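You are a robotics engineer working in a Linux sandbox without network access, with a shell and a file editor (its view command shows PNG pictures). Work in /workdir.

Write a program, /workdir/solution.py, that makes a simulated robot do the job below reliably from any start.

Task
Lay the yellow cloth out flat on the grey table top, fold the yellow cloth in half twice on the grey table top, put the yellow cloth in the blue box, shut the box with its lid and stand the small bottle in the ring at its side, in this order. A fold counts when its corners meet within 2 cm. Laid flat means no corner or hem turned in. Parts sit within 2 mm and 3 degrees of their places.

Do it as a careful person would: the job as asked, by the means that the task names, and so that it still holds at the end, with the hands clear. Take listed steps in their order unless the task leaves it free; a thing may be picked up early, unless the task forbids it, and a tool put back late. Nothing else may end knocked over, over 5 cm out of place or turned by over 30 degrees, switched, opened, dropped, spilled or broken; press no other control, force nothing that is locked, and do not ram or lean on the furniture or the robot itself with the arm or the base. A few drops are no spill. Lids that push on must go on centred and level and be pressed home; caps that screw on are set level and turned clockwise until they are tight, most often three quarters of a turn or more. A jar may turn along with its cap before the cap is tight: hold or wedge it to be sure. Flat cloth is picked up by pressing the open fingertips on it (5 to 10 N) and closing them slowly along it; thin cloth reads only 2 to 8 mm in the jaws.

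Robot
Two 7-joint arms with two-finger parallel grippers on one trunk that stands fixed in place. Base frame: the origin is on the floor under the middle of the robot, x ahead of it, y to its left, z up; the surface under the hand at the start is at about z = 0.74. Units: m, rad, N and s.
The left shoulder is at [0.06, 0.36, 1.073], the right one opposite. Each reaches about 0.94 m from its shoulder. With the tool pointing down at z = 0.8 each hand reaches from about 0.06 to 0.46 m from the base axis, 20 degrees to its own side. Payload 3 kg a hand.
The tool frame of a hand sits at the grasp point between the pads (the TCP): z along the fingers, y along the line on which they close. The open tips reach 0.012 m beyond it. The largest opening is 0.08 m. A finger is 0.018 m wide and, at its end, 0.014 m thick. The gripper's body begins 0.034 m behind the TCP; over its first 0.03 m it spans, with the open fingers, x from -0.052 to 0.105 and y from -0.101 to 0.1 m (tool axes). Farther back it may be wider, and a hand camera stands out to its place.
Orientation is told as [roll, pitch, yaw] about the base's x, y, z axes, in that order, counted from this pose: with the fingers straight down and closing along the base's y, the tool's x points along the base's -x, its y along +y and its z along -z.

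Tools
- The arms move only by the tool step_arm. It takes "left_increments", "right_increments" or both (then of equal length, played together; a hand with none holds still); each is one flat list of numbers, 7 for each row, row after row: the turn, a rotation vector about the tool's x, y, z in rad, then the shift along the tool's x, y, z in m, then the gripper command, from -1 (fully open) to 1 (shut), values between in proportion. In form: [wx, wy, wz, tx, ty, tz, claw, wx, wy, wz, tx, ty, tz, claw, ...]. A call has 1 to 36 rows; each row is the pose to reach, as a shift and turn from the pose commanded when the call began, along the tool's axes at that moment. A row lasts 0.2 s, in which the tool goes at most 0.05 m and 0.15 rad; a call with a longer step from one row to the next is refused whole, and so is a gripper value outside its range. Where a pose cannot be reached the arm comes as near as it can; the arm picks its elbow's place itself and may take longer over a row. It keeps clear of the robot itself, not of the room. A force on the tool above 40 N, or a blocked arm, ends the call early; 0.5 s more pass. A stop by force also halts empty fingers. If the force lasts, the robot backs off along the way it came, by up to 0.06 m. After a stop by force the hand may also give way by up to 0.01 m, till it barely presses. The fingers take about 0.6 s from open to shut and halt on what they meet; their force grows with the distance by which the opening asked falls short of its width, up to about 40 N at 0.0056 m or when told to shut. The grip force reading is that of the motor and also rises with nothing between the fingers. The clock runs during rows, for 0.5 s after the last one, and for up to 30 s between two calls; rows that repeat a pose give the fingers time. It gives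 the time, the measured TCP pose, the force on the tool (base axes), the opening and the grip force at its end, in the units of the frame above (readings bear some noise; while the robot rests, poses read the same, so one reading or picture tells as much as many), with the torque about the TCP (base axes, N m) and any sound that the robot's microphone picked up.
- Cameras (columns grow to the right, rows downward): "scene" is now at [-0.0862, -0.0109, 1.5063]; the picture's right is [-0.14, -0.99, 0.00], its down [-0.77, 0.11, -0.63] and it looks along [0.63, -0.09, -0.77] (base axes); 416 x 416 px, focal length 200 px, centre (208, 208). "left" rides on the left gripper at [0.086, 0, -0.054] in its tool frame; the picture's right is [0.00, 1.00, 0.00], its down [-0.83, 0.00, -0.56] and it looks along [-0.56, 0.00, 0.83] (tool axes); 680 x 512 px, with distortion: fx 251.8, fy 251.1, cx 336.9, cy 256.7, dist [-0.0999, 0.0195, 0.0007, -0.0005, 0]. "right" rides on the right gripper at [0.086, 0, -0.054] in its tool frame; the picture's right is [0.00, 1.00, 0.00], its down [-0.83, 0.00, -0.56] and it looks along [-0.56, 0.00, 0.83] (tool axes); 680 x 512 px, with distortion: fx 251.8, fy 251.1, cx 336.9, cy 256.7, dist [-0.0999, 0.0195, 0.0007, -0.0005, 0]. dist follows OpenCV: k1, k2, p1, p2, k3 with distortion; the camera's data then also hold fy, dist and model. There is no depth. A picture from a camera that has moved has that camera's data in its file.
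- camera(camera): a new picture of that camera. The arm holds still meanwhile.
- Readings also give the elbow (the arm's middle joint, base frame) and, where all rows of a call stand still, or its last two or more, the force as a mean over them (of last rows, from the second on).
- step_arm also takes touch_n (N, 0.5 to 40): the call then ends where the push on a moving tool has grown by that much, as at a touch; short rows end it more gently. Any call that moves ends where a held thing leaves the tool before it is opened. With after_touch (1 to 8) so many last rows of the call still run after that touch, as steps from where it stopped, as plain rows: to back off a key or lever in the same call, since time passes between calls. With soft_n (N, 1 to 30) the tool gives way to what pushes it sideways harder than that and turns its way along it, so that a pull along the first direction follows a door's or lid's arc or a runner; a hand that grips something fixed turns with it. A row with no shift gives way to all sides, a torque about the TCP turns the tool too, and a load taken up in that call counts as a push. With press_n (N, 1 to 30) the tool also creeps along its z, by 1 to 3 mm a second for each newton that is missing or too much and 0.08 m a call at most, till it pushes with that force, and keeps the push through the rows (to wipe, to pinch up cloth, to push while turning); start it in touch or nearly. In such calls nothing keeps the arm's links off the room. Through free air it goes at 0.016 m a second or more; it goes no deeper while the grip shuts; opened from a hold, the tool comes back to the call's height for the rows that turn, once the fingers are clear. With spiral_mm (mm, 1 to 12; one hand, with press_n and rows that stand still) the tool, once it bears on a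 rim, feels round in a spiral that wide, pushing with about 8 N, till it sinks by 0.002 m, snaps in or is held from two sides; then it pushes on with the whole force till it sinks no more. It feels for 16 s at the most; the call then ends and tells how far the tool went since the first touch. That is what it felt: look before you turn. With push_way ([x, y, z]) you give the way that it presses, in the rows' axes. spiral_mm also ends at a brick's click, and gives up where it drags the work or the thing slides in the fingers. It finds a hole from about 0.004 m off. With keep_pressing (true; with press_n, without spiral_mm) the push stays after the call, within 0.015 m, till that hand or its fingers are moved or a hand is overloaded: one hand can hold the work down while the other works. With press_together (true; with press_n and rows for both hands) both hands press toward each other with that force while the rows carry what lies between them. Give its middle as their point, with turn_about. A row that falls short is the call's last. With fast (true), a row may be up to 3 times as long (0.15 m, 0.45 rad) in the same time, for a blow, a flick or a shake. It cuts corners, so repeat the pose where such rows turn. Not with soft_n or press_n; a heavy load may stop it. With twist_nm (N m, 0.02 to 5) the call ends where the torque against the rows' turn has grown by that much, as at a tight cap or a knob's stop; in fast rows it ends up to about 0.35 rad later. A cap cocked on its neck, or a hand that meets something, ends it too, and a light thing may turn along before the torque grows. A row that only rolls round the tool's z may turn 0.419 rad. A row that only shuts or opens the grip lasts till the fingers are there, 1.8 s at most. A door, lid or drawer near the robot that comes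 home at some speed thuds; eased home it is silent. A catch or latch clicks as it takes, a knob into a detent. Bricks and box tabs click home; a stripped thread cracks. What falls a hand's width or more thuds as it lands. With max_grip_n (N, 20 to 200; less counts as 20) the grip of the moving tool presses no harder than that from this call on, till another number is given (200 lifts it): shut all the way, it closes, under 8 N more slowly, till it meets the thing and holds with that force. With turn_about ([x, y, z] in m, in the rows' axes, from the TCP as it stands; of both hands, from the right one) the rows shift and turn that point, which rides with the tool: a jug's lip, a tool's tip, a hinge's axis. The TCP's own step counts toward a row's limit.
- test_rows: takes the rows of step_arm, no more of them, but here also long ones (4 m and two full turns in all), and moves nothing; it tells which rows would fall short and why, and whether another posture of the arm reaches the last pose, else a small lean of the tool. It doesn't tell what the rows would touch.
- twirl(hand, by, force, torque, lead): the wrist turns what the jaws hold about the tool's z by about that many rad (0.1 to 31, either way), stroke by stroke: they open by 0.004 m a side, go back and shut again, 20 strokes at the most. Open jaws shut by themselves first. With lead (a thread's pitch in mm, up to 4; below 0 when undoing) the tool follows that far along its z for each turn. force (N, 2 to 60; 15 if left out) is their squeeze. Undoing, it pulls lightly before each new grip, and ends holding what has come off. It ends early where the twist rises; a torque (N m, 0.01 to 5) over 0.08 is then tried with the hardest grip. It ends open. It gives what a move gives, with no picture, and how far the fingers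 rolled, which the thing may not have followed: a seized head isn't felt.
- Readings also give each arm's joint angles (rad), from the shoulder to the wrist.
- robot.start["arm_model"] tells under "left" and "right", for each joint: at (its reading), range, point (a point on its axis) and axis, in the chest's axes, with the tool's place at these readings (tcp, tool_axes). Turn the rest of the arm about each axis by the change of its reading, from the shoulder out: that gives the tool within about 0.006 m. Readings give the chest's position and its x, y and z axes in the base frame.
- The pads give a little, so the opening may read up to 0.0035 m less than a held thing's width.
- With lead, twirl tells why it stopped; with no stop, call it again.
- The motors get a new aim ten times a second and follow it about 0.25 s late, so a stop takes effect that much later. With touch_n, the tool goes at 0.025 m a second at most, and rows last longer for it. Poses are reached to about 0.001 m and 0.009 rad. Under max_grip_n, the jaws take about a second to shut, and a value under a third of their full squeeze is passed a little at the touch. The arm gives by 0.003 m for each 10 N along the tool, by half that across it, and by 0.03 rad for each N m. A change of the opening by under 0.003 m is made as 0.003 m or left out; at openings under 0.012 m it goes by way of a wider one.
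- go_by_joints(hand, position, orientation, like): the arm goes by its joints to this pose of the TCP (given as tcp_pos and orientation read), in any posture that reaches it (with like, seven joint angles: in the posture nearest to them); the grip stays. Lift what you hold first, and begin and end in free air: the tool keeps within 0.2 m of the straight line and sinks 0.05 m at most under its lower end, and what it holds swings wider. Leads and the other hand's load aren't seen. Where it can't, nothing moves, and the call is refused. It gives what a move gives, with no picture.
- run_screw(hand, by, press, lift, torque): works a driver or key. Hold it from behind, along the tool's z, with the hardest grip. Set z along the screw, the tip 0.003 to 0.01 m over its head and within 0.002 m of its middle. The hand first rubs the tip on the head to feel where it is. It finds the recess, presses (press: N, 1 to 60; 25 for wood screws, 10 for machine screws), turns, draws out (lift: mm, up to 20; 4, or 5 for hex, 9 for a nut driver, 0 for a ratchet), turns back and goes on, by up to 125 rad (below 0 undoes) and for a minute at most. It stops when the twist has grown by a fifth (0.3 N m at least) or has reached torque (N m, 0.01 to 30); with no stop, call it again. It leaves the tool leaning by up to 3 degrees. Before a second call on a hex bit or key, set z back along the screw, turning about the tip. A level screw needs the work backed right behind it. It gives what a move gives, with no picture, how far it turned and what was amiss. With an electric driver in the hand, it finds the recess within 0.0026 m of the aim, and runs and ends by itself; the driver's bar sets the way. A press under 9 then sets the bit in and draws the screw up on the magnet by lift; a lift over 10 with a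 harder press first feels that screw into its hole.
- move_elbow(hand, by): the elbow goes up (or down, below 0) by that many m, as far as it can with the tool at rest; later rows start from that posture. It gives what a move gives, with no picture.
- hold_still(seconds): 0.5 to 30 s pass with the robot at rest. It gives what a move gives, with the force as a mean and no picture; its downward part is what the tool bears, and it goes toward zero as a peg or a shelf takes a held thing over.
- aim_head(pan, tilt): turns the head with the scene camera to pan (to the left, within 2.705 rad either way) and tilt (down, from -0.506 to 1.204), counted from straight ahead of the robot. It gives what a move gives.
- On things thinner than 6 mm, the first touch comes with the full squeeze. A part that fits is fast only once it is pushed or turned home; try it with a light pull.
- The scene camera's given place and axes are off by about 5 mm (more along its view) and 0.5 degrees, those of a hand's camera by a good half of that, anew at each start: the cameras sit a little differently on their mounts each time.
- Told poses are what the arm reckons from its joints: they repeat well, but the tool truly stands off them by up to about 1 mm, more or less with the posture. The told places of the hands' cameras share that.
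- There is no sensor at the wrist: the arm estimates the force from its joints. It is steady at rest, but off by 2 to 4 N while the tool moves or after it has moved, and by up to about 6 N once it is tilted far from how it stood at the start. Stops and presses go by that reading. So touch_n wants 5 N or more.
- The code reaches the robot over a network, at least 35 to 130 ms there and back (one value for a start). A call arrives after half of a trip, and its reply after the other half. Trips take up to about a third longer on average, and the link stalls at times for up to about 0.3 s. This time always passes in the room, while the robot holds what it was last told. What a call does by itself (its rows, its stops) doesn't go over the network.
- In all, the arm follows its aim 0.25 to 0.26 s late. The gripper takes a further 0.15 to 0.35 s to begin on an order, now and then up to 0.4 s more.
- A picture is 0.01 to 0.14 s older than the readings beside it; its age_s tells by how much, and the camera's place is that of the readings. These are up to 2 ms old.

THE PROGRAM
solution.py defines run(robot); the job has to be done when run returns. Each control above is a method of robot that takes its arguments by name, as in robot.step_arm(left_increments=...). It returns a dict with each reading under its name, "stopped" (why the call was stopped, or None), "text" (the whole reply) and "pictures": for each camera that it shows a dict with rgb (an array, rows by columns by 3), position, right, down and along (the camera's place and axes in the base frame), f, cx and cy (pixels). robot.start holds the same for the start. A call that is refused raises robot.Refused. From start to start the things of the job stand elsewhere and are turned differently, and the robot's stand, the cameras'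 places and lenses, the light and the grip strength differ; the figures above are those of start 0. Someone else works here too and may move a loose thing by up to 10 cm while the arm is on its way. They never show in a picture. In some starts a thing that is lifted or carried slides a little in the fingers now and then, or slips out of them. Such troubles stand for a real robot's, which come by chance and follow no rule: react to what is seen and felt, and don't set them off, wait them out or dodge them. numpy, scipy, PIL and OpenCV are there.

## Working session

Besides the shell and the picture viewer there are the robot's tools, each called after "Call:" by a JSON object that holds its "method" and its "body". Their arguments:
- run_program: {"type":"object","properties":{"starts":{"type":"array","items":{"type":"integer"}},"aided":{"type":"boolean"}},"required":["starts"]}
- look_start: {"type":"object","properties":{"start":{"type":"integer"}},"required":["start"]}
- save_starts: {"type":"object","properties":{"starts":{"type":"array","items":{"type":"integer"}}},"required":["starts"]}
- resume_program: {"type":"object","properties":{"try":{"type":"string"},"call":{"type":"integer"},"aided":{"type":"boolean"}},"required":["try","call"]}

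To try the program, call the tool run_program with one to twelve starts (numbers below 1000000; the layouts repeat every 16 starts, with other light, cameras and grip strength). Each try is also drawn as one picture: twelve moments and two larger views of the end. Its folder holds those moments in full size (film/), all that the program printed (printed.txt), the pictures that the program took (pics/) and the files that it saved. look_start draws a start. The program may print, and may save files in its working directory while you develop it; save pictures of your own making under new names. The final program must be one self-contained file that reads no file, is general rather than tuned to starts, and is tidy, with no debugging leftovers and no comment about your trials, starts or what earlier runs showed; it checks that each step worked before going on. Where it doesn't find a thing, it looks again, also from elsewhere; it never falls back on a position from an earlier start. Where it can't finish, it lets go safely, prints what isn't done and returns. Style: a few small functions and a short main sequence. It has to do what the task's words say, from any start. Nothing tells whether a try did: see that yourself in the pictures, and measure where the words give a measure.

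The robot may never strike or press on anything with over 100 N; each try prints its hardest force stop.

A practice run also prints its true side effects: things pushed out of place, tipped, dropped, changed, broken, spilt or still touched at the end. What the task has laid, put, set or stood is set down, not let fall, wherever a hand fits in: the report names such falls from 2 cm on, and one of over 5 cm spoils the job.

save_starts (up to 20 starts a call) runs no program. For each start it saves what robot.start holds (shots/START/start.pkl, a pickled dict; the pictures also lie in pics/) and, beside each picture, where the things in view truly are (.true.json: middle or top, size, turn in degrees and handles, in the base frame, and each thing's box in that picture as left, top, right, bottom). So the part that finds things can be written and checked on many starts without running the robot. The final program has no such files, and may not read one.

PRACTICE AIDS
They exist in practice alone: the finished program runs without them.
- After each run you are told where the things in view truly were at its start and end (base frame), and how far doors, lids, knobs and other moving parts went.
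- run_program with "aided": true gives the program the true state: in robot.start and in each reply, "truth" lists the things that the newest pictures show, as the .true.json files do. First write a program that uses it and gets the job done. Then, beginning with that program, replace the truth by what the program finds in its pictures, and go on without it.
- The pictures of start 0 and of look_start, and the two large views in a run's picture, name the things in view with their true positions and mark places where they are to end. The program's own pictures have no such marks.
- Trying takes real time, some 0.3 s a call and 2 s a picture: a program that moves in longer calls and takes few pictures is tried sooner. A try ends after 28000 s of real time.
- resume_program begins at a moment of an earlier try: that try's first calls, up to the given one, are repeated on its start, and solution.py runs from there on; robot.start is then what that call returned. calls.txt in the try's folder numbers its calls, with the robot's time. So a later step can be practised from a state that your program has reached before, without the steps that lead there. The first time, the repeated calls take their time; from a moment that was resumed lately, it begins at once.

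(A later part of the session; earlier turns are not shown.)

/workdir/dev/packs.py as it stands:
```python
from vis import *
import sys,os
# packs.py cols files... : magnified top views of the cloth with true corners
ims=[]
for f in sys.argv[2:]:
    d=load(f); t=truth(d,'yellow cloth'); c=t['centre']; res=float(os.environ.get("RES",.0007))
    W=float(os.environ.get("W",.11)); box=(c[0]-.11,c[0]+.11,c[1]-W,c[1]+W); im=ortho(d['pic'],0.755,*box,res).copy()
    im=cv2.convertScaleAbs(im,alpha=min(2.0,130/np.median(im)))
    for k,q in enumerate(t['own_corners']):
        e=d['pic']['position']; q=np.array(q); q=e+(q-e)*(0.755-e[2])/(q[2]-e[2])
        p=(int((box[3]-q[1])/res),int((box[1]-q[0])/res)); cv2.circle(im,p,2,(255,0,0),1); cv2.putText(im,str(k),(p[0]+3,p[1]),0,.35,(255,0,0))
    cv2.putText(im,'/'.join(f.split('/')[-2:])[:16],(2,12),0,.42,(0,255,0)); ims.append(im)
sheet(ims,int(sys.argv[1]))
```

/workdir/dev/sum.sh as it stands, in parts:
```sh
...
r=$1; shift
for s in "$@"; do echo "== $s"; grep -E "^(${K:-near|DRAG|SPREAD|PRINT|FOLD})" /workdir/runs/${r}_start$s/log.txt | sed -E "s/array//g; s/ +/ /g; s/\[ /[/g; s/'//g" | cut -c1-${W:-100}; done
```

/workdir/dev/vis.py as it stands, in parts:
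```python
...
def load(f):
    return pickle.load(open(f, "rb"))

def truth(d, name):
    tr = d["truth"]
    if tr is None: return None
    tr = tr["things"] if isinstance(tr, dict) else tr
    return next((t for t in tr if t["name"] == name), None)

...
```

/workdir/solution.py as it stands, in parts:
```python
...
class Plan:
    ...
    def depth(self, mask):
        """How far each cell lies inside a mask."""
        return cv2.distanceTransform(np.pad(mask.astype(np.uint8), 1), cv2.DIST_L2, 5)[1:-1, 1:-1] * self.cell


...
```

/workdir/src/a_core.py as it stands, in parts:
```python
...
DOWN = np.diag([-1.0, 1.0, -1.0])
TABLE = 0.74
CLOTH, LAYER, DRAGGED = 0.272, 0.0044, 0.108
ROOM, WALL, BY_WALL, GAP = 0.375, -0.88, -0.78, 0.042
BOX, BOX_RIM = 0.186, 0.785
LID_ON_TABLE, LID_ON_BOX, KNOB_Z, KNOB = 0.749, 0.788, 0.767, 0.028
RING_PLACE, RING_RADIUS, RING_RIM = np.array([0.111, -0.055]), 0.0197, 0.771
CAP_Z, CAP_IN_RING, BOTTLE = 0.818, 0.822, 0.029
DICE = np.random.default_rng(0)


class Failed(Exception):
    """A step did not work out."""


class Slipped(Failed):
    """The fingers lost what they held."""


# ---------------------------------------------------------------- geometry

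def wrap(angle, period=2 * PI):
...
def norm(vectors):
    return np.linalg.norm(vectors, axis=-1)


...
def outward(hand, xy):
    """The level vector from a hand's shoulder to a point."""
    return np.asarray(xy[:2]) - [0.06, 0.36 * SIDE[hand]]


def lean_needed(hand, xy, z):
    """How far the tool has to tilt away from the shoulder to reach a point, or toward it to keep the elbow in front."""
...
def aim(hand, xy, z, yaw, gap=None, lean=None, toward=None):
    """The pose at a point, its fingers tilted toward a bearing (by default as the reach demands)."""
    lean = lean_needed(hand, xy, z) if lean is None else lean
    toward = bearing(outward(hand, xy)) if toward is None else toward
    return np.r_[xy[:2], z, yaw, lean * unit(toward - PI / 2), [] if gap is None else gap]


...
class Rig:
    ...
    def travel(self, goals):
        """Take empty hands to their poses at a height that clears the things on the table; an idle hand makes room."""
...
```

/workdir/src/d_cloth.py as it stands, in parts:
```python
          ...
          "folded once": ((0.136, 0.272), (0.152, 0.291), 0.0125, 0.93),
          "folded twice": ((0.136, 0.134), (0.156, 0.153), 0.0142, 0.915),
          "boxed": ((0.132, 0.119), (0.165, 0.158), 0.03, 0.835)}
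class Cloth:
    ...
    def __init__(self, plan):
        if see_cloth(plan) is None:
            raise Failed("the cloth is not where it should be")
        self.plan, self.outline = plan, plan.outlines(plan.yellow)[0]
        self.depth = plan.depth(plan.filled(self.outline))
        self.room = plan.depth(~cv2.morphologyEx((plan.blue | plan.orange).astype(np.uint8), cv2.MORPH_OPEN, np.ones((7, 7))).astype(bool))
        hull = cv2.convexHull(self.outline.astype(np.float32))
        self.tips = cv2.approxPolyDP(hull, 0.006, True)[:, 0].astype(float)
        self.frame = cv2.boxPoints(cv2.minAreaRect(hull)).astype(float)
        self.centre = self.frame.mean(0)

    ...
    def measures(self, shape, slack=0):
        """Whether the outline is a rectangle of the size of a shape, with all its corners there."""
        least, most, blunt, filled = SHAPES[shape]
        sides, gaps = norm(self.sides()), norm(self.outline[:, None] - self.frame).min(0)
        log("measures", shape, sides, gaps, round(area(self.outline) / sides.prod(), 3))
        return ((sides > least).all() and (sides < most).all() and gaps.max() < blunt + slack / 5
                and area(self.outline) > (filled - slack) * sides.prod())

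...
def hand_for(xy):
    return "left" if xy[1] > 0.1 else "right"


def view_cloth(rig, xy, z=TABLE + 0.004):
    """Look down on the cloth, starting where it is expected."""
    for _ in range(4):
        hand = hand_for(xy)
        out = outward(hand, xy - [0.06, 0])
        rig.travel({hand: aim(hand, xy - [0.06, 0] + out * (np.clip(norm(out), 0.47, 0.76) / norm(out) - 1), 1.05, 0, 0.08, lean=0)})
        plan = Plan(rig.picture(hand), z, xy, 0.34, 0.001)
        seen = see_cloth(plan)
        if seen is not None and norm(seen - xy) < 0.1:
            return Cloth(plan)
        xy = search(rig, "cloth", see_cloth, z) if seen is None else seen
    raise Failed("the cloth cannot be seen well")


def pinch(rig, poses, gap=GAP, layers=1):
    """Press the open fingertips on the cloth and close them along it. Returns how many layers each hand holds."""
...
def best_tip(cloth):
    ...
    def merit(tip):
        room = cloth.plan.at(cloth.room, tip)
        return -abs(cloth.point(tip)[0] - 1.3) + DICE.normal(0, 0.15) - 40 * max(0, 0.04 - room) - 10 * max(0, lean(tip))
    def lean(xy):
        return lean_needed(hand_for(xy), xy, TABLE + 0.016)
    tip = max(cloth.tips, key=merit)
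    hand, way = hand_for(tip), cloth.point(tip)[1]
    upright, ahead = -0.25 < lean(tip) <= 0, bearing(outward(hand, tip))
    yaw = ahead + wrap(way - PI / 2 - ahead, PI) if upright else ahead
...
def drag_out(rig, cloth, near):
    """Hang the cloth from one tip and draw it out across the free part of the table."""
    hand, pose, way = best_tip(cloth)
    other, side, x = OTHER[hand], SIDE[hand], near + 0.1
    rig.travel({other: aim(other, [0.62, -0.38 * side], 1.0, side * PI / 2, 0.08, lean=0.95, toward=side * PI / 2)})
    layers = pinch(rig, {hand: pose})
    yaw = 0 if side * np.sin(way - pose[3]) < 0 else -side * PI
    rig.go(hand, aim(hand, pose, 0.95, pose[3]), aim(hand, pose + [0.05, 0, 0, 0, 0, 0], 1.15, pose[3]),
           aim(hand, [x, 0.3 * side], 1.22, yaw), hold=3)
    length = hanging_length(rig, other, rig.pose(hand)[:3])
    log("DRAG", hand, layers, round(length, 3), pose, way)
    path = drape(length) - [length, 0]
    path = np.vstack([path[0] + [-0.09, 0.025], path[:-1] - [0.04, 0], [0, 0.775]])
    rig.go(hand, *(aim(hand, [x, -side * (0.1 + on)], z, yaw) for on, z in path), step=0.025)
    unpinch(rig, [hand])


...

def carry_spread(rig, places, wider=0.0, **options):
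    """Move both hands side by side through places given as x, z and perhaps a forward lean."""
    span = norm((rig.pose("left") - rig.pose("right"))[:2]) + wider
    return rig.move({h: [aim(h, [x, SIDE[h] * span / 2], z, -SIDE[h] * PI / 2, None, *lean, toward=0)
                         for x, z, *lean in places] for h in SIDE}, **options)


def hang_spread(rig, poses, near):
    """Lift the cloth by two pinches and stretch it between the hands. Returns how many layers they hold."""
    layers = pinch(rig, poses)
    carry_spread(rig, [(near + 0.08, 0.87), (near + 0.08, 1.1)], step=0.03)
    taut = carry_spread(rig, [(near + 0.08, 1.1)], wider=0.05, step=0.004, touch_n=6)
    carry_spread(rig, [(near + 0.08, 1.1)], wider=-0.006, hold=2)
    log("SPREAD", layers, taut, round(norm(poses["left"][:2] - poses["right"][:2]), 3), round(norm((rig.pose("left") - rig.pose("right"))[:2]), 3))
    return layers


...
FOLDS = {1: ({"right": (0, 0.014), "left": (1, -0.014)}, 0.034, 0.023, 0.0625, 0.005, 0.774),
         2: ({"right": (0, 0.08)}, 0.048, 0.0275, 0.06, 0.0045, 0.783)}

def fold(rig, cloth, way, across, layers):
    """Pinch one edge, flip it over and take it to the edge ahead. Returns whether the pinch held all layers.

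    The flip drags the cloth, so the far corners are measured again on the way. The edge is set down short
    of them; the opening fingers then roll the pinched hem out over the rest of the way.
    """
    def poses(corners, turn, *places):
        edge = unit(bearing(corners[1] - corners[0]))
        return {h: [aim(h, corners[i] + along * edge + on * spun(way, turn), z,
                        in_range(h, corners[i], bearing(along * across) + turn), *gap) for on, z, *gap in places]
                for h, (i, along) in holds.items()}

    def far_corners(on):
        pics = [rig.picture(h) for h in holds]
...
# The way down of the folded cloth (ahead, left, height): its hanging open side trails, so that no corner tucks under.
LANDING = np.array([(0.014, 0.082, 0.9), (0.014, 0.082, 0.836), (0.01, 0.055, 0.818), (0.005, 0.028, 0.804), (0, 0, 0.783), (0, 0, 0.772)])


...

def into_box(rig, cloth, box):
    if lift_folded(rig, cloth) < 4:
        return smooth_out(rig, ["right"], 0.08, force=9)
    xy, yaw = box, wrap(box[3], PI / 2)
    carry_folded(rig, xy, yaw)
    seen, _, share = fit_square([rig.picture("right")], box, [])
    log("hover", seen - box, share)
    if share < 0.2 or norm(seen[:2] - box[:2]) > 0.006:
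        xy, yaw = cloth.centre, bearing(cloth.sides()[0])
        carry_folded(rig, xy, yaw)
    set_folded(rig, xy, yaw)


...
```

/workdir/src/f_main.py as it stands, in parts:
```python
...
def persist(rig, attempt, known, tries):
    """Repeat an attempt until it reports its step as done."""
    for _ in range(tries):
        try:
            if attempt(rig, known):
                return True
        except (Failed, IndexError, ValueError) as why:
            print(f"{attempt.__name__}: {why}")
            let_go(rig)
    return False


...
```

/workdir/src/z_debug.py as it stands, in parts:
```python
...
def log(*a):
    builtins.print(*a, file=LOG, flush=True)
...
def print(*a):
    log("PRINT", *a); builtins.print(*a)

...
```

```bash
cd /workdir/dev; ls -d ../runs/11[67]*; grep -hE "^(ROUND|meas|ledge)|smooth" ../runs/11[67]_*/log.txt | cut -c1-120; python packs.py 3 ../runs/11[67]_*/s*.pkl
```

```text
../runs/116_start44
../runs/117_start46
ROUND 2 PACK 22 [ 5 -6 31] [ 8  9 16] [-7  9 12] [ 7 -9  7]
measures boxed [0.1553 0.1352] [0.0084 0.0121 0.0162 0.0119] 0.905
ledges 0.0125 0.0
t=337.2 smooth_out R [ 0.519 -0.717  0.769 -0.017  0.002  0.002] F=[2.3, 1.7, 7.5] w=0.0 gf=19 E=[ 0.25 -0.52  1.28] q=[
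t=340.4 smooth_out R [ 0.52  -0.718  0.769 -0.018 -0.005 -0.007] F=[2.1, 0.6, 8.9] w=0.0392 gf=0 E=[ 0.25 -0.52  1.28] q
t=341.4 smooth_out R [ 0.519 -0.717  0.824 -0.017 -0.002 -0.004] F=[2.1, 0.7, -0.4] w=0.0405 gf=0 E=[ 0.23 -0.5   1.31] 
ROUND 2 PACK 22 [ 7 -8 31] [ 8  8 16] [-7  8 12] [ 7 -8  7]
measures boxed [0.148  0.1464] [0.0122 0.0074 0.0088 0.0123] 0.928
ledges 0.0145 0.0
t=350.0 smooth_out R [ 0.513 -0.727  0.769 -0.021 -0.004  0.   ] F=[0.9, 1.8, 7.5] w=0.0 gf=17 E=[ 0.25 -0.52  1.28] q=[
t=352.8 smooth_out R [ 0.513 -0.728  0.768 -0.023 -0.005  0.002] F=[2.4, -0.5, 8.9] w=0.0392 gf=0 E=[ 0.25 -0.52  1.28] 
t=353.8 smooth_out R [ 0.512 -0.726  0.824 -0.023 -0.005  0.004] F=[1.2, 0.3, -0.5] w=0.0398 gf=0 E=[ 0.23 -0.5   1.31] 
ROUND 2 PACK 17 [ 8 -7 34] [ 8  4 16] [-6  4  9] [ 6 -4  8]
measures boxed [0.153 0.139] [0.0103 0.0098 0.0058 0.0072] 0.931
ledges 0.0075 0.0
ROUND 2 PACK 20 [  7 -15  25] [ 8  2 21] [ 5 -2 15] [-5  2 10]
measures boxed [0.1536 0.1332] [0.0075 0.013  0.0144 0.0063] 0.894
ledges 0.0145 0.0
t=292.3 smooth_out R [ 0.458 -0.64   0.769 -0.019  0.001 -0.002] F=[1.7, 0.7, 7.4] w=0.0 gf=17 E=[ 0.21 -0.52  1.32] q=[
t=295.0 smooth_out R [ 0.458 -0.64   0.769 -0.028 -0.003 -0.009] F=[2.0, -0.6, 8.3] w=0.038 gf=0 E=[ 0.21 -0.52  1.32] q
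t=296.2 smooth_out R [ 0.458 -0.639  0.825 -0.028 -0.002 -0.005] F=[-0.4, -1.1, -1.6] w=0.0395 gf=0 E=[ 0.18 -0.49  1.35
ROUND 2 PACK 24 [ 10 -18  28] [ 8  2 21] [ 4 -2 15] [-4  2 10]
measures boxed [0.1459 0.1443] [0.0115 0.0068 0.0067 0.0038] 0.921
ledges 0.0165 0.0
t=305.9 smooth_out R [ 0.451 -0.651  0.769 -0.056 -0.002 -0.002] F=[0.5, -0.2, 5.9] w=0.0 gf=16 E=[ 0.23 -0.48  1.32] q=
t=308.9 smooth_out R [ 0.452 -0.653  0.769 -0.059 -0.002 -0.002] F=[-0.4, -2.3, 8.0] w=0.0388 gf=0 E=[ 0.23 -0.48  1.32]
t=309.8 smooth_out R [ 0.451 -0.65   0.824 -0.06   0.     0.002] F=[-0.6, -1.9, -1.1] w=0.0399 gf=0 E=[ 0.2  -0.46  1.35
ROUND 2 PACK 25 [ 10 -19  27] [ 7  2 21] [ 5 -2 15] [-5  2 10]
measures boxed [0.1467 0.1445] [0.0106 0.0081 0.0073 0.0037] 0.92
ledges 0.0165 0.0
```

View /tmp/m.png

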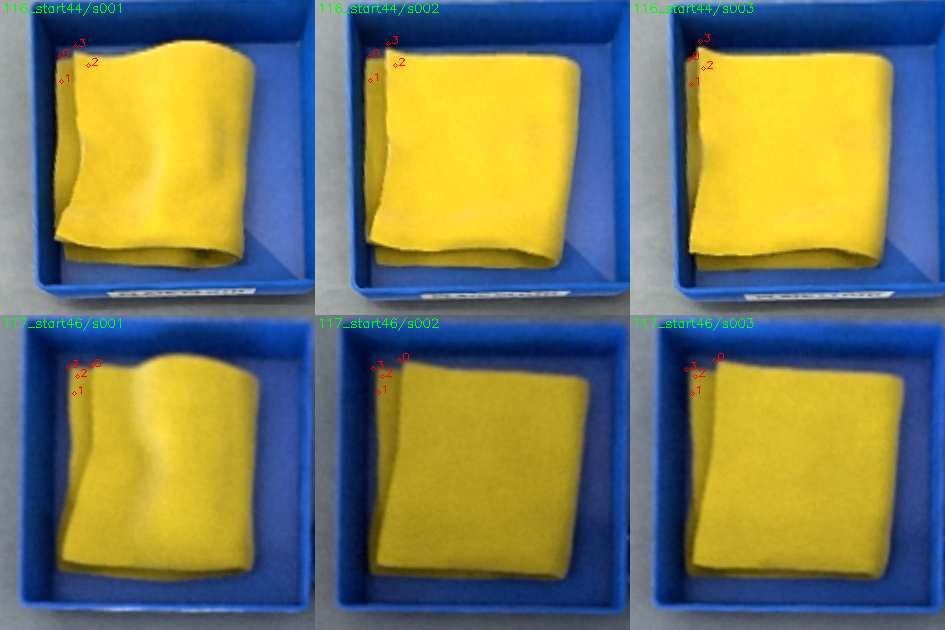

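```bash
cd /workdir; python - <<'E'
import glob,re
rows=[]
for f in sorted(glob.glob('runs/114_*/log.txt')+glob.glob('runs/115_*/log.txt')):
    T=[t for t in open(f).read().split('\nROUND ') if t.startswith('2 ')]
    for a,b in zip(T,T[1:]):
        if 'measures boxed' in b and 'measures folded twice' in a:
            g=lambda t:(' '.join(t.split('\n')[0].split()[2:]), re.sub(' +',' ',[l for l in t.split('\n') if l.startswith('measures')][0].split('[',1)[1]), [l[7:] for l in t.split('\n') if l.startswith('ledges')])
            print(f[5:16],*g(a),'\n       ->',*g(b))
E
sed -n 50,60p src/d_cloth.py; uptime
```

```text
114_start25 PACK 13 [-8 -8 26] [-4 6 24] [0 2 9] [ 0 -2 4] 0.146 0.1427] [0.01 0.0046 0.0034 0.0052] 0.933 ['0.0135 0.0'] 
       -> PACK 14 [-4 -8 27] [-4 6 24] [ 2 0 14] [-2 0 8] 0.1432 0.1437] [0.0077 0.01 0.0054 0.0021] 0.934 ['0.0125 0.0']
114_start26 PACK 14 [-2 -8 26] [ 3 6 17] [ 0 3 10] [ 0 -3 4] 0.1482 0.1448] [0.0113 0.0039 0.0053 0.0069] 0.939 ['0.0135 0.0'] 
       -> PACK 15 [-4 -9 30] [ 2 5 21] [ 2 0 14] [-2 0 8] 0.1435 0.1439] [0.0076 0.0062 0.0028 0.0075] 0.944 ['0.0135 0.0']
114_start27 PACK 12 [-7 -6 22] [-4 6 18] [ 0 2 11] [ 0 -2 3] 0.144 0.143] [0.0085 0.005 0.0067 0.0054] 0.939 ['0.0125 0.0'] 
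       -> PACK 13 [-9 -6 26] [-4 6 21] [-2 6 13] [ 2 -6 7] 0.1398 0.1474] [0.0127 0.0066 0.0056 0.0043] 0.914 ['0.0105 0.0']
114_start28 PACK 14 [ 4 -8 22] [-2 6 14] [-4 2 9] [ 4 -2 3] 0.146 0.142] [0.0072 0.0036 0.0104 0.0042] 0.956 ['0.0125 0.0'] 
       -> PACK 15 [ 2 -12 26] [-2 3 19] [-2 -1 13] [2 1 7] 0.16 0.128] [0.0094 0.0076 0.0163 0.0262] 0.846 []
114_start28 PACK 10 [-6 -4 22] [-2 6 15] [-2 0 10] [2 0 3] 0.1442 0.1423] [0.0089 0.0053 0.0058 0.0052] 0.942 ['0.0105 0.0'] 
       -> PACK 15 [-8 -1 25] [-6 9 17] [-2 4 13] [ 2 -4 7] 0.1539 0.126 ] [0.0091 0.0044 0.0108 0.0185] 0.876 ['0.0085 0.0']
114_start31 PACK 12 [ 0 -3 21] [ 0 8 14] [-6 3 9] [ 6 -3 5] 0.144 0.142] [0.0073 0.0071 0.0042 0.0108] 0.949 ['0.0105 0.0'] 
       -> PACK 13 [-2 -4 24] [-2 8 18] [-5 3 12] [ 5 -3 8] 0.1409 0.1434] [0.0092 0.0063 0.0061 0.0097] 0.926 ['0.0105 0.0']
114_start33 PACK 14 [-10 -6 29] [-8 8 21] [ 0 2 12] [ 0 -2 3] 0.1443 0.1421] [0.0095 0.0036 0.0073 0.0043] 0.926 ['0.0115 0.0'] 
       -> PACK 14 [-10 -8 30] [-6 6 21] [ 2 0 14] [-2 0 7] 0.1401 0.1404] [0.0102 0.0037 0.0047 0.0057] 0.943 ['0.0105 0.0']
114_start34 PACK 16 [-5 -2 23] [-6 13 20] [-1 2 12] [ 1 -2 7] 0.147 0.145] [0.0081 0.0126 0.0028 0.005 ] 0.925 ['0.0135 0.0'] 
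       -> PACK 16 [-3 -4 26] [-5 12 23] [ 2 2 16] [-2 -2 10] 0.1393 0.1478] [0.0096 0.0085 0.0048 0.0044] 0.929 ['0.0135 0.0']
114_start35 PACK 15 [ 0 -4 21] [ 2 11 12] [0 2 8] [ 0 -2 3] 0.148 0.146] [0.013 0.0036 0.0067 0.0081] 0.929 ['0.0125 0.0'] 
       -> PACK 19 [ 2 -14 25] [ 2 6 19] [ 2 2 13] [-2 -2 7] 0.1454 0.1441] [0.0086 0.0083 0.0067 0.012 ] 0.908 ['0.0145 0.0']
114_start36 PACK 14 [-12 -6 26] [-8 5 25] [ 0 2 12] [ 0 -2 3] 0.145 0.143] [0.0094 0.0036 0.0067 0.0042] 0.934 ['0.0135 0.0'] 
       -> PACK 12 [ -4 -10 27] [-2 2 24] [ 2 0 15] [-2 0 7] 0.1442 0.138 ] [0.0022 0.009 0.0088 0.006 ] 0.92 ['0.0095 0.0']
114_start38 PACK 13 [-8 -6 24] [-2 6 17] [-2 2 9] [ 2 -2 5] 0.147 0.148] [0.0108 0.0057 0.005 0.0078] 0.927 ['0.0125 0.0'] 
       -> PACK 17 [ -4 -12 27] [-4 5 19] [-2 2 12] [ 2 -2 8] 0.1399 0.1461] [0.0061 0.0042 0.006 0.0091] 0.935 ['0.0135 0.0']
115_start39 PACK 11 [ 1 4 24] [-3 -8 24] [ 0 2 10] [ 0 -2 4] 0.1483 0.1438] [0.0105 0.0044 0.0033 0.0042] 0.946 ['0.0115 0.0'] 
       -> PACK 13 [ 1 -6 27] [ 1 7 25] [ 1 3 14] [-1 -3 8] 0.1507 0.1393] [0.0068 0.006 0.0091 0.0073] 0.931 ['0.0115 0.0']
115_start40 PACK 14 [ 4 -6 25] [10 6 17] [-4 4 9] [ 4 -4 3] 0.1473 0.145 ] [0.0084 0.0135 0.0053 0.0056] 0.938 ['0.0105 0.0'] 
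       -> PACK 17 [10 -4 26] [ 2 8 20] [-7 0 13] [7 0 7] 0.1471 0.14 ] [0.007 0.0091 0.006 0.005 ] 0.942 ['0.0135 0.0']
115_start41 PACK 13 [ 2 -8 25] [ 6 0 20] [-4 4 10] [ 4 -4 4] 0.1477 0.1413] [0.0087 0.0064 0.0054 0.0032] 0.951 ['0.0095 0.0'] 
       -> PACK 13 [ 4 -6 27] [ 4 6 22] [-2 4 15] [ 2 -4 9] 0.1444 0.1437] [0.0076 0.0079 0.0056 0.0032] 0.953 ['0.0095 0.0']
115_start42 PACK 15 [ 7 -11 25] [ 2 4 14] [1 0 9] [-1 0 3] 0.153 0.142] [0.0092 0.0081 0.0112 0.0042] 0.929 ['0.0145 0.0'] 
       -> PACK 20 [ 2 -18 28] [ 2 -2 19] [ 2 -2 12] [-2 2 7] 0.1552 0.1396] [0.0094 0.0081 0.0163 0.0098] 0.913 ['0.0135 0.0']
115_start43 PACK 16 [-1 -8 22] [ 4 8 13] [0 2 8] [ 0 -2 3] 0.1488 0.1442] [0.0136 0.0044 0.0048 0.0055] 0.934 ['0.0135 0.0'] 
       -> PACK 16 [-2 -8 28] [ 2 8 17] [ 0 4 12] [ 0 -4 7] 0.143 0.145] [0.0086 0.0076 0.0028 0.0089] 0.947 ['0.0115 0.0']
115_start44 PACK 14 [ 4 -6 24] [10 8 14] [-4 2 9] [ 4 -2 3] 0.15 0.148] [0.0139 0.0042 0.0078 0.0126] 0.925 ['0.0135 0.0'] 
       -> PACK 22 [ 5 -6 31] [ 8 9 16] [-7 9 12] [ 7 -9 7] 0.1563 0.1353] [0.0091 0.0123 0.0171 0.0123] 0.903 ['0.0125 0.0']
115_start45 PACK 19 [ 8 -10 19] [ 5 1 14] [-6 3 10] [ 6 -3 3] 0.1455 0.1404] [0.0032 0.0079 0.0066 0.0096] 0.954 ['0.0115 0.0'] 
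       -> PACK 17 [ 7 -10 22] [ 5 0 17] [-6 2 13] [ 6 -2 7] 0.1547 0.1354] [0.0032 0.0069 0.0171 0.0187] 0.889 ['0.0095 0.0']
115_start46 PACK 17 [ 5 -16 25] [ 6 0 13] [0 0 9] [0 0 3] 0.1534 0.1408] [0.0121 0.0069 0.01 0.0037] 0.94 ['0.0145 0.0'] 
       -> PACK 20 [ 7 -15 25] [ 8 2 21] [ 5 -2 15] [-5 2 10] 0.1535 0.1324] [0.0082 0.0132 0.0139 0.0059] 0.894 ['0.0155 0.0']
115_start48 PACK 13 [ 4 -7 22] [ 6 3 15] [-5 3 11] [ 5 -3 3] 0.145 0.14 ] [0.0078 0.0057 0.0058 0.0067] 0.961 ['0.0095 0.0'] 
       -> PACK 14 [-1 -9 25] [ 6 -1 16] [-4 5 13] [ 4 -5 7] 0.1413 0.1431] [0.0061 0.0067 0.0065 0.0054] 0.945 ['0.0075 0.0']
115_start49 PACK 19 [13 -8 22] [ 7 6 12] [-4 2 9] [ 4 -2 3] 0.1536 0.1453] [0.0098 0.0072 0.0127 0.01 ] 0.932 ['0.0135 0.0'] 
       -> PACK 16 [ 7 -10 24] [ 4 4 19] [-4 2 13] [ 4 -2 7] 0.1463 0.1451] [0.0077 0.0068 0.0086 0.0073] 0.94 ['0.0115 0.0']
        rise = ((light[3:] - light[:-3]) * (self.plan.at(self.depth, xy)[:-3] > margin)).mean(1)
        return (rise.argmax() + 1.5) / 1000 * (rise.max() > 0.04)

    def corners_meet(self, slack):
        """The top layer goes round the others, so it ends a little short on the left; ahead it should be flush."""
        ahead, left = self.sides() / norm(self.sides())[:, None]
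        short, back = self.ledge(left, ahead, 0.009, 0.006), self.ledge(ahead, left, 0.022, 0.004)
        log("ledges", short, back)
        return slack > 0.035 or 0 < short < 0.016 + slack / 10 and back <= 0.005 + slack / 2

    def lies_in(self, box):
 13:11:50 up 18:05,  0 users,  load average: 0.00, 0.00, 0.00
```

```bash
cd /workdir; for s in 44 49; do echo == $s; grep -E "^(box |lid |high|knob|hover|cap|ring)| (lower|fit_in|release|seat_lid|pick_up) " runs/115_start$s/log.txt | sed -E "s/ +/ /g; s/E=.*q=\[[^]]*\]//" | cut -c1-190 | tail -38; done; cd dev; python - <<'E'
from vis import *
for r in sorted(glob.glob('../runs/11[245]_*')):
    f=sorted(glob.glob(r+'/s*_*.pkl'))[-1]; d=load(f)
    try:
        a,b=truth(d,'blue lid'),truth(d,'cloth box')
        ka=[k for k in ('centre','top') if k in a][0]; kb=[k for k in ('top','centre') if k in b][0]
        print(r[-11:],np.round((np.array(a[ka])-b[kb])*1000,1),[ (v-b[k])%90 for k,v in a.items() if 'turn' in k or 'yaw' in k])
    except Exception as e: print(r,e)
E
```

```text
== 44
box [ 0.4835 -0.7086 0.785 0.0215 0. 0. ] [-0.0014 0.0026 0.0007 -0.0012 0.0036 0.0034] 0.9274193548387095
box [ 0.4835 -0.7085 0.785 0.0211 0. 0. ] [ 0.0002 0. -0.0001 -0.0002 -0.0001 -0.0001] 0.936290322580645
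hover [-0. 0.0004 0. 0.0013 0. 0. ] 0.6870967741935484
knob [ 0.7538 -0.5588 0.7669]
box [ 0.4833 -0.7085 0.785 0.0217 0. 0. ] [-0.0001 -0.0002 -0.0002 -0.0007 -0. -0. ] 0.9346774193548385
t=354.8 pick_up R [ 0.754 -0.558 0.818 0.222 0.001 0.003] F=[1.4, 0.5, -0.6] w=0.0601 gf=0  
t=357.5 pick_up R [ 0.753 -0.559 0.767 0.222 0.001 0.003] F=[1.4, 0.5, 1.9] w=0.0601 gf=0  
t=359.5 pick_up R [ 0.754 -0.559 0.768 0.221 0.001 -0.004] F=[1.4, 0.5, 1.4] w=0.0273 gf=24  
lid [ 0.754 -0.5587 0.7496 -0.4649 0.0051 -0.0012] 0.7379032258064515
t=364.9 seat_lid R [ 0.483 -0.709 0.832 -0.864 -0.006 0.004] F=[0.2, 1.0, -0.3] w=0.0273 gf=24  
lid [ 0.4824 -0.7086 0.8135 -1.5477 0.002 0.0021] 0.8104838709677419
t=365.8 lower R [ 0.484 -0.709 0.816 -0.864 -0.006 0.004] F=[2.0, -0.1, -0.6] w=0.0273 gf=24  
t=367.9 lower R [ 0.484 -0.708 0.807 -0.864 -0.003 -0.003] F=[2.1, -0.6, -0.1] w=0.0273 gf=24  STOP stopped in row 8 (right hand): the force on the tool changed by as much as was asked; the 
high 0.0009437484125641715
t=369.7 release R [ 0.484 -0.708 0.807 -0.864 -0.008 0.003] F=[1.4, -0.8, 1.1] w=0.0552 gf=0  
t=370.9 release R [ 0.483 -0.708 0.877 -0.864 -0.008 0.003] F=[2.7, 0.5, 0.0] w=0.0552 gf=0  
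knob off [0.0003 0.0014 0.0006]
box [ 0.4836 -0.7075 0.788 0.0209 0. 0. ] [ 0. 0. 0.0006 0.0009 -0.0013 0.0009] 0.954032258064516
cap [ 0.6842 -0.7261 0.8186] 0.09480430061466141 [ 0.4836 -0.7075 0.788 0.0209 0. 0. ]
ring [ 0.431 -0.8206]
t=397.9 pick_up R [ 0.685 -0.725 0.854 -1.565 -0.115 0.002] F=[2.0, 1.1, -0.3] w=0.0601 gf=0  
t=400.5 pick_up R [ 0.683 -0.727 0.804 -1.574 -0.12 -0.001] F=[1.8, 0.5, 1.6] w=0.0601 gf=0  
t=402.4 pick_up R [ 0.683 -0.727 0.804 -1.574 -0.12 -0.003] F=[1.8, 0.5, 1.3] w=0.0288 gf=24  
t=406.5 lower R [ 0.431 -0.821 0.848 -1.574 -0.12 -0.003] F=[0.6, 1.0, -0.3] w=0.0288 gf=25  
t=411.7 lower R [ 0.432 -0.822 0.808 -1.574 -0.12 -0.001] F=[-0.4, 1.2, 0.5] w=0.0288 gf=24  STOP stopped in row 23 (right hand): the force on the tool changed by as much as was asked; the
high 0.000656600104408489
t=414.0 release R [ 0.432 -0.821 0.808 -1.574 -0.121 -0.007] F=[0.6, 0.7, 0.0] w=0.055 gf=0  
t=415.2 release R [ 0.431 -0.813 0.877 -1.574 -0.121 -0.007] F=[2.1, 0.3, 0.3] w=0.055 gf=0  
box [ 0.4835 -0.7074 0.788 0.0208 0. 0. ] [ 0.0005 -0.0003 -0.0001 -0.0009 -0.0015 0.0003] 0.9766129032258063
cap [ 0.4309 -0.8217 0.8221] 0.002144097535032132 [ 0.4835 -0.7074 0.788 0.0208 0. 0. ]
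== 49
box [ 0.3811 -0.6664 0.785 -0.0649 0. 0. ] [-0.0003 0.0033 0.0005 -0.0042 -0.002 -0.0011] 0.9233870967741934
box [ 0.3812 -0.6664 0.785 -0.0653 0. 0. ] [ 0.0004 0.0002 -0.0001 0.0007 -0.0011 -0.0003] 0.929032258064516
hover [-0.0001 0.0007 0. 0.0024 0. 0. ] 0.6387096774193548
knob [ 0.7373 -0.5089 0.7673]
box [ 0.3812 -0.6665 0.785 -0.0656 0. 0. ] [ 0.0003 0.0004 0.0002 0.0008 -0.0014 -0.0002] 0.9298387096774193
t=1264.0 pick_up R [ 0.736 -0.508 0.816 0.284 -0.001 0.005] F=[1.0, -2.4, -0.9] w=0.0597 gf=0  
t=1266.8 pick_up R [ 0.738 -0.509 0.769 0.284 -0.001 -0.002] F=[0.4, -1.2, 0.1] w=0.0597 gf=0  
t=1269.0 pick_up R [ 0.738 -0.509 0.769 0.284 -0.001 -0.002] F=[0.5, -1.2, -0.2] w=0.0274 gf=30  
lid [ 0.7378 -0.5088 0.7492 -0.479 0.0041 0.0013] 0.7233870967741935
t=1274.6 seat_lid R [ 0.381 -0.666 0.833 -0.871 -0.003 0.004] F=[0.6, -2.4, -2.8] w=0.0274 gf=30  
lid [ 0.3804 -0.6675 0.813 -1.6327 0.0045 0.0005] 0.8032258064516129
t=1275.6 lower R [ 0.382 -0.666 0.818 -0.88 -0.015 0.004] F=[-1.1, -1.6, -0.8] w=0.0274 gf=30  
t=1277.9 lower R [ 0.382 -0.666 0.808 -0.871 -0.003 0.004] F=[-0.8, -1.4, -1.1] w=0.0274 gf=30  STOP stopped in row 9 (right hand): the force on the tool changed by as much as was asked; the
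high 0.0002267091323732151
t=1280.2 release R [ 0.381 -0.666 0.808 -0.871 -0.005 0.003] F=[0.2, -1.4, -0.1] w=0.0555 gf=0  
t=1281.4 release R [ 0.381 -0.665 0.878 -0.871 -0.005 0.003] F=[2.1, -1.1, -1.5] w=0.0555 gf=0  
knob off [-0.0003 0.0011 0.0006]
box [ 0.3804 -0.6656 0.788 -0.0638 0. 0. ] [-0.0002 -0.0004 0.0003 -0.0006 0.0008 0.0001] 0.95
cap [ 0.549 -0.8245 0.8189] 0.11467896441721664 [ 0.3804 -0.6656 0.788 -0.0638 0. 0. ]
ring [ 0.3194 -0.7736]
t=1310.0 pick_up R [ 0.55 -0.825 0.855 -1.569 -0.124 -0.002] F=[0.6, -4.1, -2.7] w=0.06 gf=0  
t=1313.0 pick_up R [ 0.549 -0.824 0.804 -1.569 -0.124 -0.002] F=[0.6, -2.3, -1.3] w=0.06 gf=0  
t=1315.1 pick_up R [ 0.549 -0.824 0.804 -1.569 -0.124 -0.002] F=[0.7, -2.2, -1.3] w=0.0289 gf=30  
t=1319.1 lower R [ 0.319 -0.773 0.847 -1.569 -0.122 -0. ] F=[-0.3, 0.3, -0.5] w=0.0289 gf=30  
t=1323.0 lower R [ 0.32 -0.774 0.82 -1.571 -0.122 0. ] F=[1.2, -3.6, -3.0] w=0.0289 gf=30  STOP stopped in row 16 (right hand): the force on the tool changed by as much as was asked; the
t=1341.0 fit_in R [ 0.324 -0.78 0.808 -1.569 -0.124 -0.007] F=[1.6, 0.6, 3.6] w=0.0289 gf=30  SHORT 0.014 
high 0.0005745160755747936
t=1343.7 release R [ 0.323 -0.78 0.808 -1.571 -0.124 -0.003] F=[0.6, -1.5, -2.1] w=0.0547 gf=0  
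t=1344.9 release R [ 0.322 -0.771 0.874 -1.569 -0.124 -0.003] F=[0.6, -1.4, -0.9] w=0.0547 gf=0  
box [ 0.3825 -0.6694 0.788 -0.0476 0. 0. ] [ 0.0006 -0.0002 -0. -0.0004 -0.0016 -0.0013] 0.9806451612903225
cap [ 0.3223 -0.779 0.8223] 0.0013756025525098038 [ 0.3825 -0.6694 0.788 -0.0476 0. 0. ]
112_start13 [-1.  0. 52.] [0.0]
112_start14 [-1.  0. 52.] [0.0]
112_start15 [ 0.  0. 52.] [0.0]
112_start16 [ 0.  0. 52.] [0.0]
112_start17 [ 0.  0. 52.] [0.0]Traceback (most recent call last):
  File "<stdin>", line 3, in <module>
IndexError: list index out of range
```

```bash
cd /workdir; grep -B1 " fit_in " runs/11[245]_*/log.txt | sed -E "s/ +/ /g; s/E=.*q=\[[^]]*\]//" | cut -c1-150; grep -h "^knob off" runs/11[245]_*/log.txt | tr -s ' ' | tr '\n' ';'; cd dev; python - <<'E'
from vis import *
for r in sorted(glob.glob('../runs/11[245]_*')):
    try:
        f=sorted(glob.glob(r+'/s*_*.pkl'))[-1]; d=load(f)
        a,b=truth(d,'blue lid'),truth(d,'cloth box')
        ka=[k for k in ('centre','top') if k in a][0]; kb=[k for k in ('top','centre') if k in b][0]
        print(r[-11:],np.round((np.array(a[ka])-b[kb])*1000,1),[ (v-b[k]+45)%90-45 for k,v in a.items() if 'turn' in k or 'yaw' in k])
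    except Exception as e: print(r,e)
E
```

```text
runs/115_start49/log.txt-t=1323.0 lower R [ 0.32 -0.774 0.82 -1.571 -0.122 0. ] F=[1.2, -3.6, -3.0] w=0.0289 gf=30  STOP stopped in row 16 (right hand
runs/115_start49/log.txt:t=1341.0 fit_in R [ 0.324 -0.78 0.808 -1.569 -0.124 -0.007] F=[1.6, 0.6, 3.6] w=0.0289 gf=30  SHORT 0.014 
knob off [-0.0002 -0.0003 -0.0002];knob off [ 0.0009 -0.0003 -0.0019];knob off [-0.0001 -0.0005 0.0001];knob off [0.0002 0.0003 0.0012];knob off [0.0005 0.0012 0.0012];knob off [0.0003 0.0002 0.0011];knob off [-0.0003 -0. -0.0011];knob off [ 0.0007 0.0011 -0.0006];knob off [0.0003 0.0007 0.0011];knob off [ 0. 0.0002 -0.0004];knob off [-0.0002 0.0009 0.0001];knob off [ 0.0004 -0.0004 -0.0024];knob off [0.0001 0.0013 0.0003];knob off [0.0004 0.0003 0.0004];knob off [0.0009 0.0005 0.0006];knob off [-0.0005 -0.0004 0.0002];knob off [0.0015 0.0006 0.0007];knob off [ 0.0005 -0.0002 -0.0002];knob off [-0.0009 0.0007 -0.0007];knob off [ 0.0005 -0.0003 0.0007];knob off [-0.0003 -0.0002 -0.0006];knob off [ 0.0001 -0.0001 -0.0002];knob off [0.0003 0.0014 0.0006];knob off [ 0.0007 0.0015 -0.0003];knob off [-0.0004 -0.0006 -0.0004];knob off [-0.0002 -0.0002 0. ];knob off [-0.0003 0.0011 0.0006];112_start13 [-1.  0. 52.] [0.0]
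112_start14 [-1.  0. 52.] [0.0]
112_start15 [ 0.  0. 52.] [0.0]
112_start16 [ 0.  0. 52.] [0.0]
112_start17 [ 0.  0. 52.] [0.0]
../runs/112_start18 list index out of range
112_start19 [ 1.  1. 52.] [0.0]
112_start21 [ 0.  0. 52.] [0.0]
112_start23 [-1.  0. 52.] [0.0]
112_start24 [370. -48.  13.] [-31.0]
114_start25 [ 0.  1. 52.] [0.0]
114_start26 [-1.  0. 52.] [0.0]
114_start27 [ 0.  0. 52.] [-1.0]
114_start28 [-1.  1. 52.] [0.0]
114_start31 [-1.  0. 52.] [0.0]
114_start33 [ 0.  0. 52.] [-1.0]
114_start34 [ 0. -1. 52.] [0.0]
114_start35 [ 1.  0. 52.] [0.0]
114_start36 [-1.  0. 52.] [0.0]
114_start38 [ 1.  0. 52.] [1.0]
115_start39 [ 0. -1. 52.] [1.0]
115_start40 [-1.  1. 52.] [0.0]
115_start41 [ 0. -1. 52.] [0.0]
115_start42 [ 0.  0. 52.] [0.0]
115_start43 [-1.  0. 52.] [-1.0]
115_start44 [ 0.  2. 52.] [0.0]
115_start45 [ 1.  1. 52.] [-1.0]
115_start46 [-1. -1. 52.] [0.0]
115_start48 [-1.  0. 52.] [0.0]
115_start49 [ 0.  1. 52.] [0.0]
```

```bash
cd /workdir; python - <<'E'
def edit(p,*pairs):
    s=open(p).read()
    for a,b in pairs:
        assert s.count(a)==1,(a,s.count(a)); s=s.replace(a,b)
    open(p,'w').write(s)
edit('src/d_cloth.py',
 ('(0.156, 0.153), 0.0142, 0.915)','(0.15, 0.153), 0.0142, 0.915)'),
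 ('(sides < most).all() and gaps.max()','(sides - slack / 5 < most).all() and gaps.max()'),
 ('0.048, 0.0275, 0.06, 0.0045, 0.783)','0.048, 0.0275, 0.0595, 0.0025, 0.783)'),
 ('    taut = carry_spread(','    carry_spread('),
 ('log("SPREAD", layers, taut,','log("SPREAD", layers,'),
 ('''    layers = pinch(rig, {hand: pose})
    yaw = 0''','''    pinch(rig, {hand: pose})
    yaw = 0'''),
 ('log("DRAG", hand, layers,','log("DRAG", hand,'),
 ('''- 10 * max(0, lean(tip))
    def lean(xy):
        return lean_needed(hand_for(xy), xy, TABLE + 0.016)
''','''- 10 * max(0, lean(tip))

    def lean(xy):
        return lean_needed(hand_for(xy), xy, TABLE + 0.016)

'''),
 ('''        self.room = plan.depth(~cv2.morphologyEx((plan.blue | plan.orange).astype(np.uint8), cv2.MORPH_OPEN, np.ones((7, 7))).astype(bool))
''','''        others = cv2.morphologyEx((plan.blue | plan.orange).astype(np.uint8), cv2.MORPH_OPEN, np.ones((7, 7)))
        self.room = plan.depth(others == 0)
'''),
 ('''        out = outward(hand, xy - [0.06, 0])
        rig.travel({hand: aim(hand, xy - [0.06, 0] + out * (np.clip(norm(out), 0.47, 0.76) / norm(out) - 1), 1.05, 0, 0.08, lean=0)})
''','''        out = outward(hand, xy - [0.06, 0])
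        within_reach = xy - [0.06, 0] + out * (np.clip(norm(out), 0.47, 0.76) / norm(out) - 1)
        rig.travel({hand: aim(hand, within_reach, 1.05, 0, 0.08, lean=0)})
'''),
 ('''LANDING = np.array([(0.014, 0.082, 0.9), (0.014, 0.082, 0.836), (0.01, 0.055, 0.818), (0.005, 0.028, 0.804), (0, 0, 0.783), (0, 0, 0.772)])''',
  '''LANDING = np.array([(0.014, 0.082, 0.9), (0.014, 0.082, 0.836), (0.01, 0.055, 0.818),
                    (0.005, 0.028, 0.804), (0, 0, 0.783), (0, 0, 0.772)])'''),
 ('''def into_box(rig, cloth, box):
''','''def into_box(rig, cloth, box):
    """Carry the folded cloth to the box and set it in; if the box is no longer there, take the cloth back."""
'''),
 ('''    of them; the opening fingers then roll the pinched hem out over the rest of the way.
''','''    of them, the more so the more cloth the pinch took up; the opening fingers then roll the pinched hem
    out over the rest of the way.
'''),
)
edit('src/f_main.py',('(Failed, IndexError, ValueError)','(Failed, IndexError, ValueError, cv2.error)'))
edit('src/a_core.py',
('''TABLE = 0.74
CLOTH, LAYER, DRAGGED = 0.272, 0.0044, 0.108
ROOM, WALL, BY_WALL, GAP = 0.375, -0.88, -0.78, 0.042
BOX, BOX_RIM = 0.186, 0.785
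LID_ON_TABLE, LID_ON_BOX, KNOB_Z, KNOB = 0.749, 0.788, 0.767, 0.028
RING_PLACE, RING_RADIUS, RING_RIM = np.array([0.111, -0.055]), 0.0197, 0.771
CAP_Z, CAP_IN_RING, BOTTLE = 0.818, 0.822, 0.029
DICE = np.random.default_rng(0)
''','''DICE = np.random.default_rng(0)

TABLE, ROOM = 0.74, 0.375                       # height of the top; its depth behind the laundry
WALL, BY_WALL = -0.88, -0.78                    # y that the hand must not pass; y beyond which it leans away
CLOTH, LAYER = 0.272, 0.0044                    # side; thickness of one pinched layer
GAP, DRAGGED = 0.042, 0.108                     # opening for a pinch; how far a fold's flip drags the cloth
BOX, BOX_RIM = 0.186, 0.785                     # side of box and lid; height of the rim
LID_ON_TABLE, LID_ON_BOX = 0.749, 0.788         # heights of the lid's plate
KNOB, KNOB_Z = 0.028, 0.767                     # width; height with the lid on the table
RING_PLACE = np.array([0.111, -0.055])          # in the box's axes
RING_RADIUS, RING_RIM = 0.0197, 0.771
BOTTLE, CAP_Z, CAP_IN_RING = 0.029, 0.818, 0.822    # width; heights of the cap
'''.replace('0.822    #','0.822  #').replace('                       #','                         #',1)),
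)
E
python - <<'E'
import re
p='/workdir/src/a_core.py'; L=open(p).read().split('\n')
L=[ (lambda m: m.group(1).ljust(51)+m.group(2))(m) if (m:=re.match(r'^([A-Z][A-Z_, ]+ = .*?)\s+(# .*)$',l)) else l for l in L]
open(p,'w').write('\n'.join(L))
E
cat > final.sh <<'E'
#!/bin/bash
cd /workdir; cat src/[a-f]_*.py | grep -vE '^\s*log\(' > solution.py; (cd /tmp; python -c "
import sys; sys.path.insert(0,'/workdir'); import solution")
E
chmod +x final.sh; ./final.sh; sed -n 1,40p solution.py; grep -nE "log|open\(|pickle|truth|corners\(rig" solution.py; wc solution.py; awk 'length>130' solution.py | wc -l; python -m pyflakes solution.py 2>&1 | head; python - <<'E'
import ast,builtins
t=ast.parse(open('/workdir/solution.py').read())
for f in ast.walk(t):
    if isinstance(f,ast.FunctionDef):
        st={n.id for n in ast.walk(f) if isinstance(n,ast.Name) and isinstance(n.ctx,ast.Store)}|{a.arg for a in f.args.args}
        ld={n.id for n in ast.walk(f) if isinstance(n,ast.Name) and isinstance(n.ctx,ast.Load)}
        if st-ld-{'_','self'}: print(f.name,st-ld)
ld={n.id for n in ast.walk(t) if isinstance(n,ast.Name) and isinstance(n.ctx,ast.Load)}|{n.attr for n in ast.walk(t) if isinstance(n,ast.Attribute) and isinstance(n.ctx,ast.Load)}
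st={n.id for n in ast.walk(t) if isinstance(n,ast.Name) and isinstance(n.ctx,ast.Store)}|{n.attr for n in ast.walk(t) if isinstance(n,ast.Attribute) and isinstance(n.ctx,ast.Store)}|{n.name for n in ast.walk(t) if isinstance(n,(ast.FunctionDef,ast.ClassDef))}
print('unused',st-ld)
args={n.arg for n in ast.walk(t) if isinstance(n,ast.arg)}
print('undefined',{n.id for n in ast.walk(t) if isinstance(n,ast.Name)}-st-args-set(dir(builtins)))
E
```

```text
"""Lay the yellow cloth flat, fold it twice, box it, shut the box and stand the bottle in the ring.

A pose is [x, y, z, yaw, lean about x, lean about y], with the jaws' gap as an optional seventh number.
"""
from contextlib import suppress

import cv2
import numpy as np
from scipy.optimize import least_squares
from scipy.spatial.transform import Rotation

PI = np.pi
SIDE = {"left": 1, "right": -1}
OTHER = {"left": "right", "right": "left"}
DOWN = np.diag([-1.0, 1.0, -1.0])
DICE = np.random.default_rng(0)

TABLE, ROOM = 0.74, 0.375                          # height of the top; its depth behind the laundry
WALL, BY_WALL = -0.88, -0.78                       # y that the hand must not pass; y beyond which it leans away
CLOTH, LAYER = 0.272, 0.0044                       # side; thickness of one pinched layer
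GAP, DRAGGED = 0.042, 0.108                        # opening for a pinch; how far a fold's flip drags the cloth
BOX, BOX_RIM = 0.186, 0.785                        # side of box and lid; height of the rim
LID_ON_TABLE, LID_ON_BOX = 0.749, 0.788            # heights of the lid's plate
KNOB, KNOB_Z = 0.028, 0.767                        # width; height with the lid on the table
RING_PLACE = np.array([0.111, -0.055])             # in the box's axes
RING_RADIUS, RING_RIM = 0.0197, 0.771
BOTTLE, CAP_Z, CAP_IN_RING = 0.029, 0.818, 0.822   # width; heights of the cap


class Failed(Exception):
    """A step did not work out."""


class Slipped(Failed):
    """The fingers lost what they held."""


# ---------------------------------------------------------------- geometry

def wrap(angle, period=2 * PI):
374:        return np.r_[scale * np.sign(off) * np.sqrt(np.log1p(off ** 2)), numbers[6:] * [0.3, 0.3, 0.3, 0.2, 0.2, 0.2]]
497:        others = cv2.morphologyEx((plan.blue | plan.orange).astype(np.uint8), cv2.MORPH_OPEN, np.ones((7, 7)))
526:        light = np.log(self.plan.at(self.plan.rgb[..., 0], xy) + 1.0)
 1022  6318 47869 solution.py
1
python3.13: No module named pyflakes
stand_bottle {'known'}
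unused {'_', 'above_fingers', '__init__', 'run'}
undefined {'Rotation', 'np', 'least_squares', 'cv2', 'why', 'suppress'}
```

```bash
cd /workdir; sed -i '/self.above_fingers/d' src/b_see.py; ./final.sh; cp solution.py final_v1.py; md5sum solution.py
```

```text
0b9912e34d1a02e9d173b463f2630947  solution.py
```

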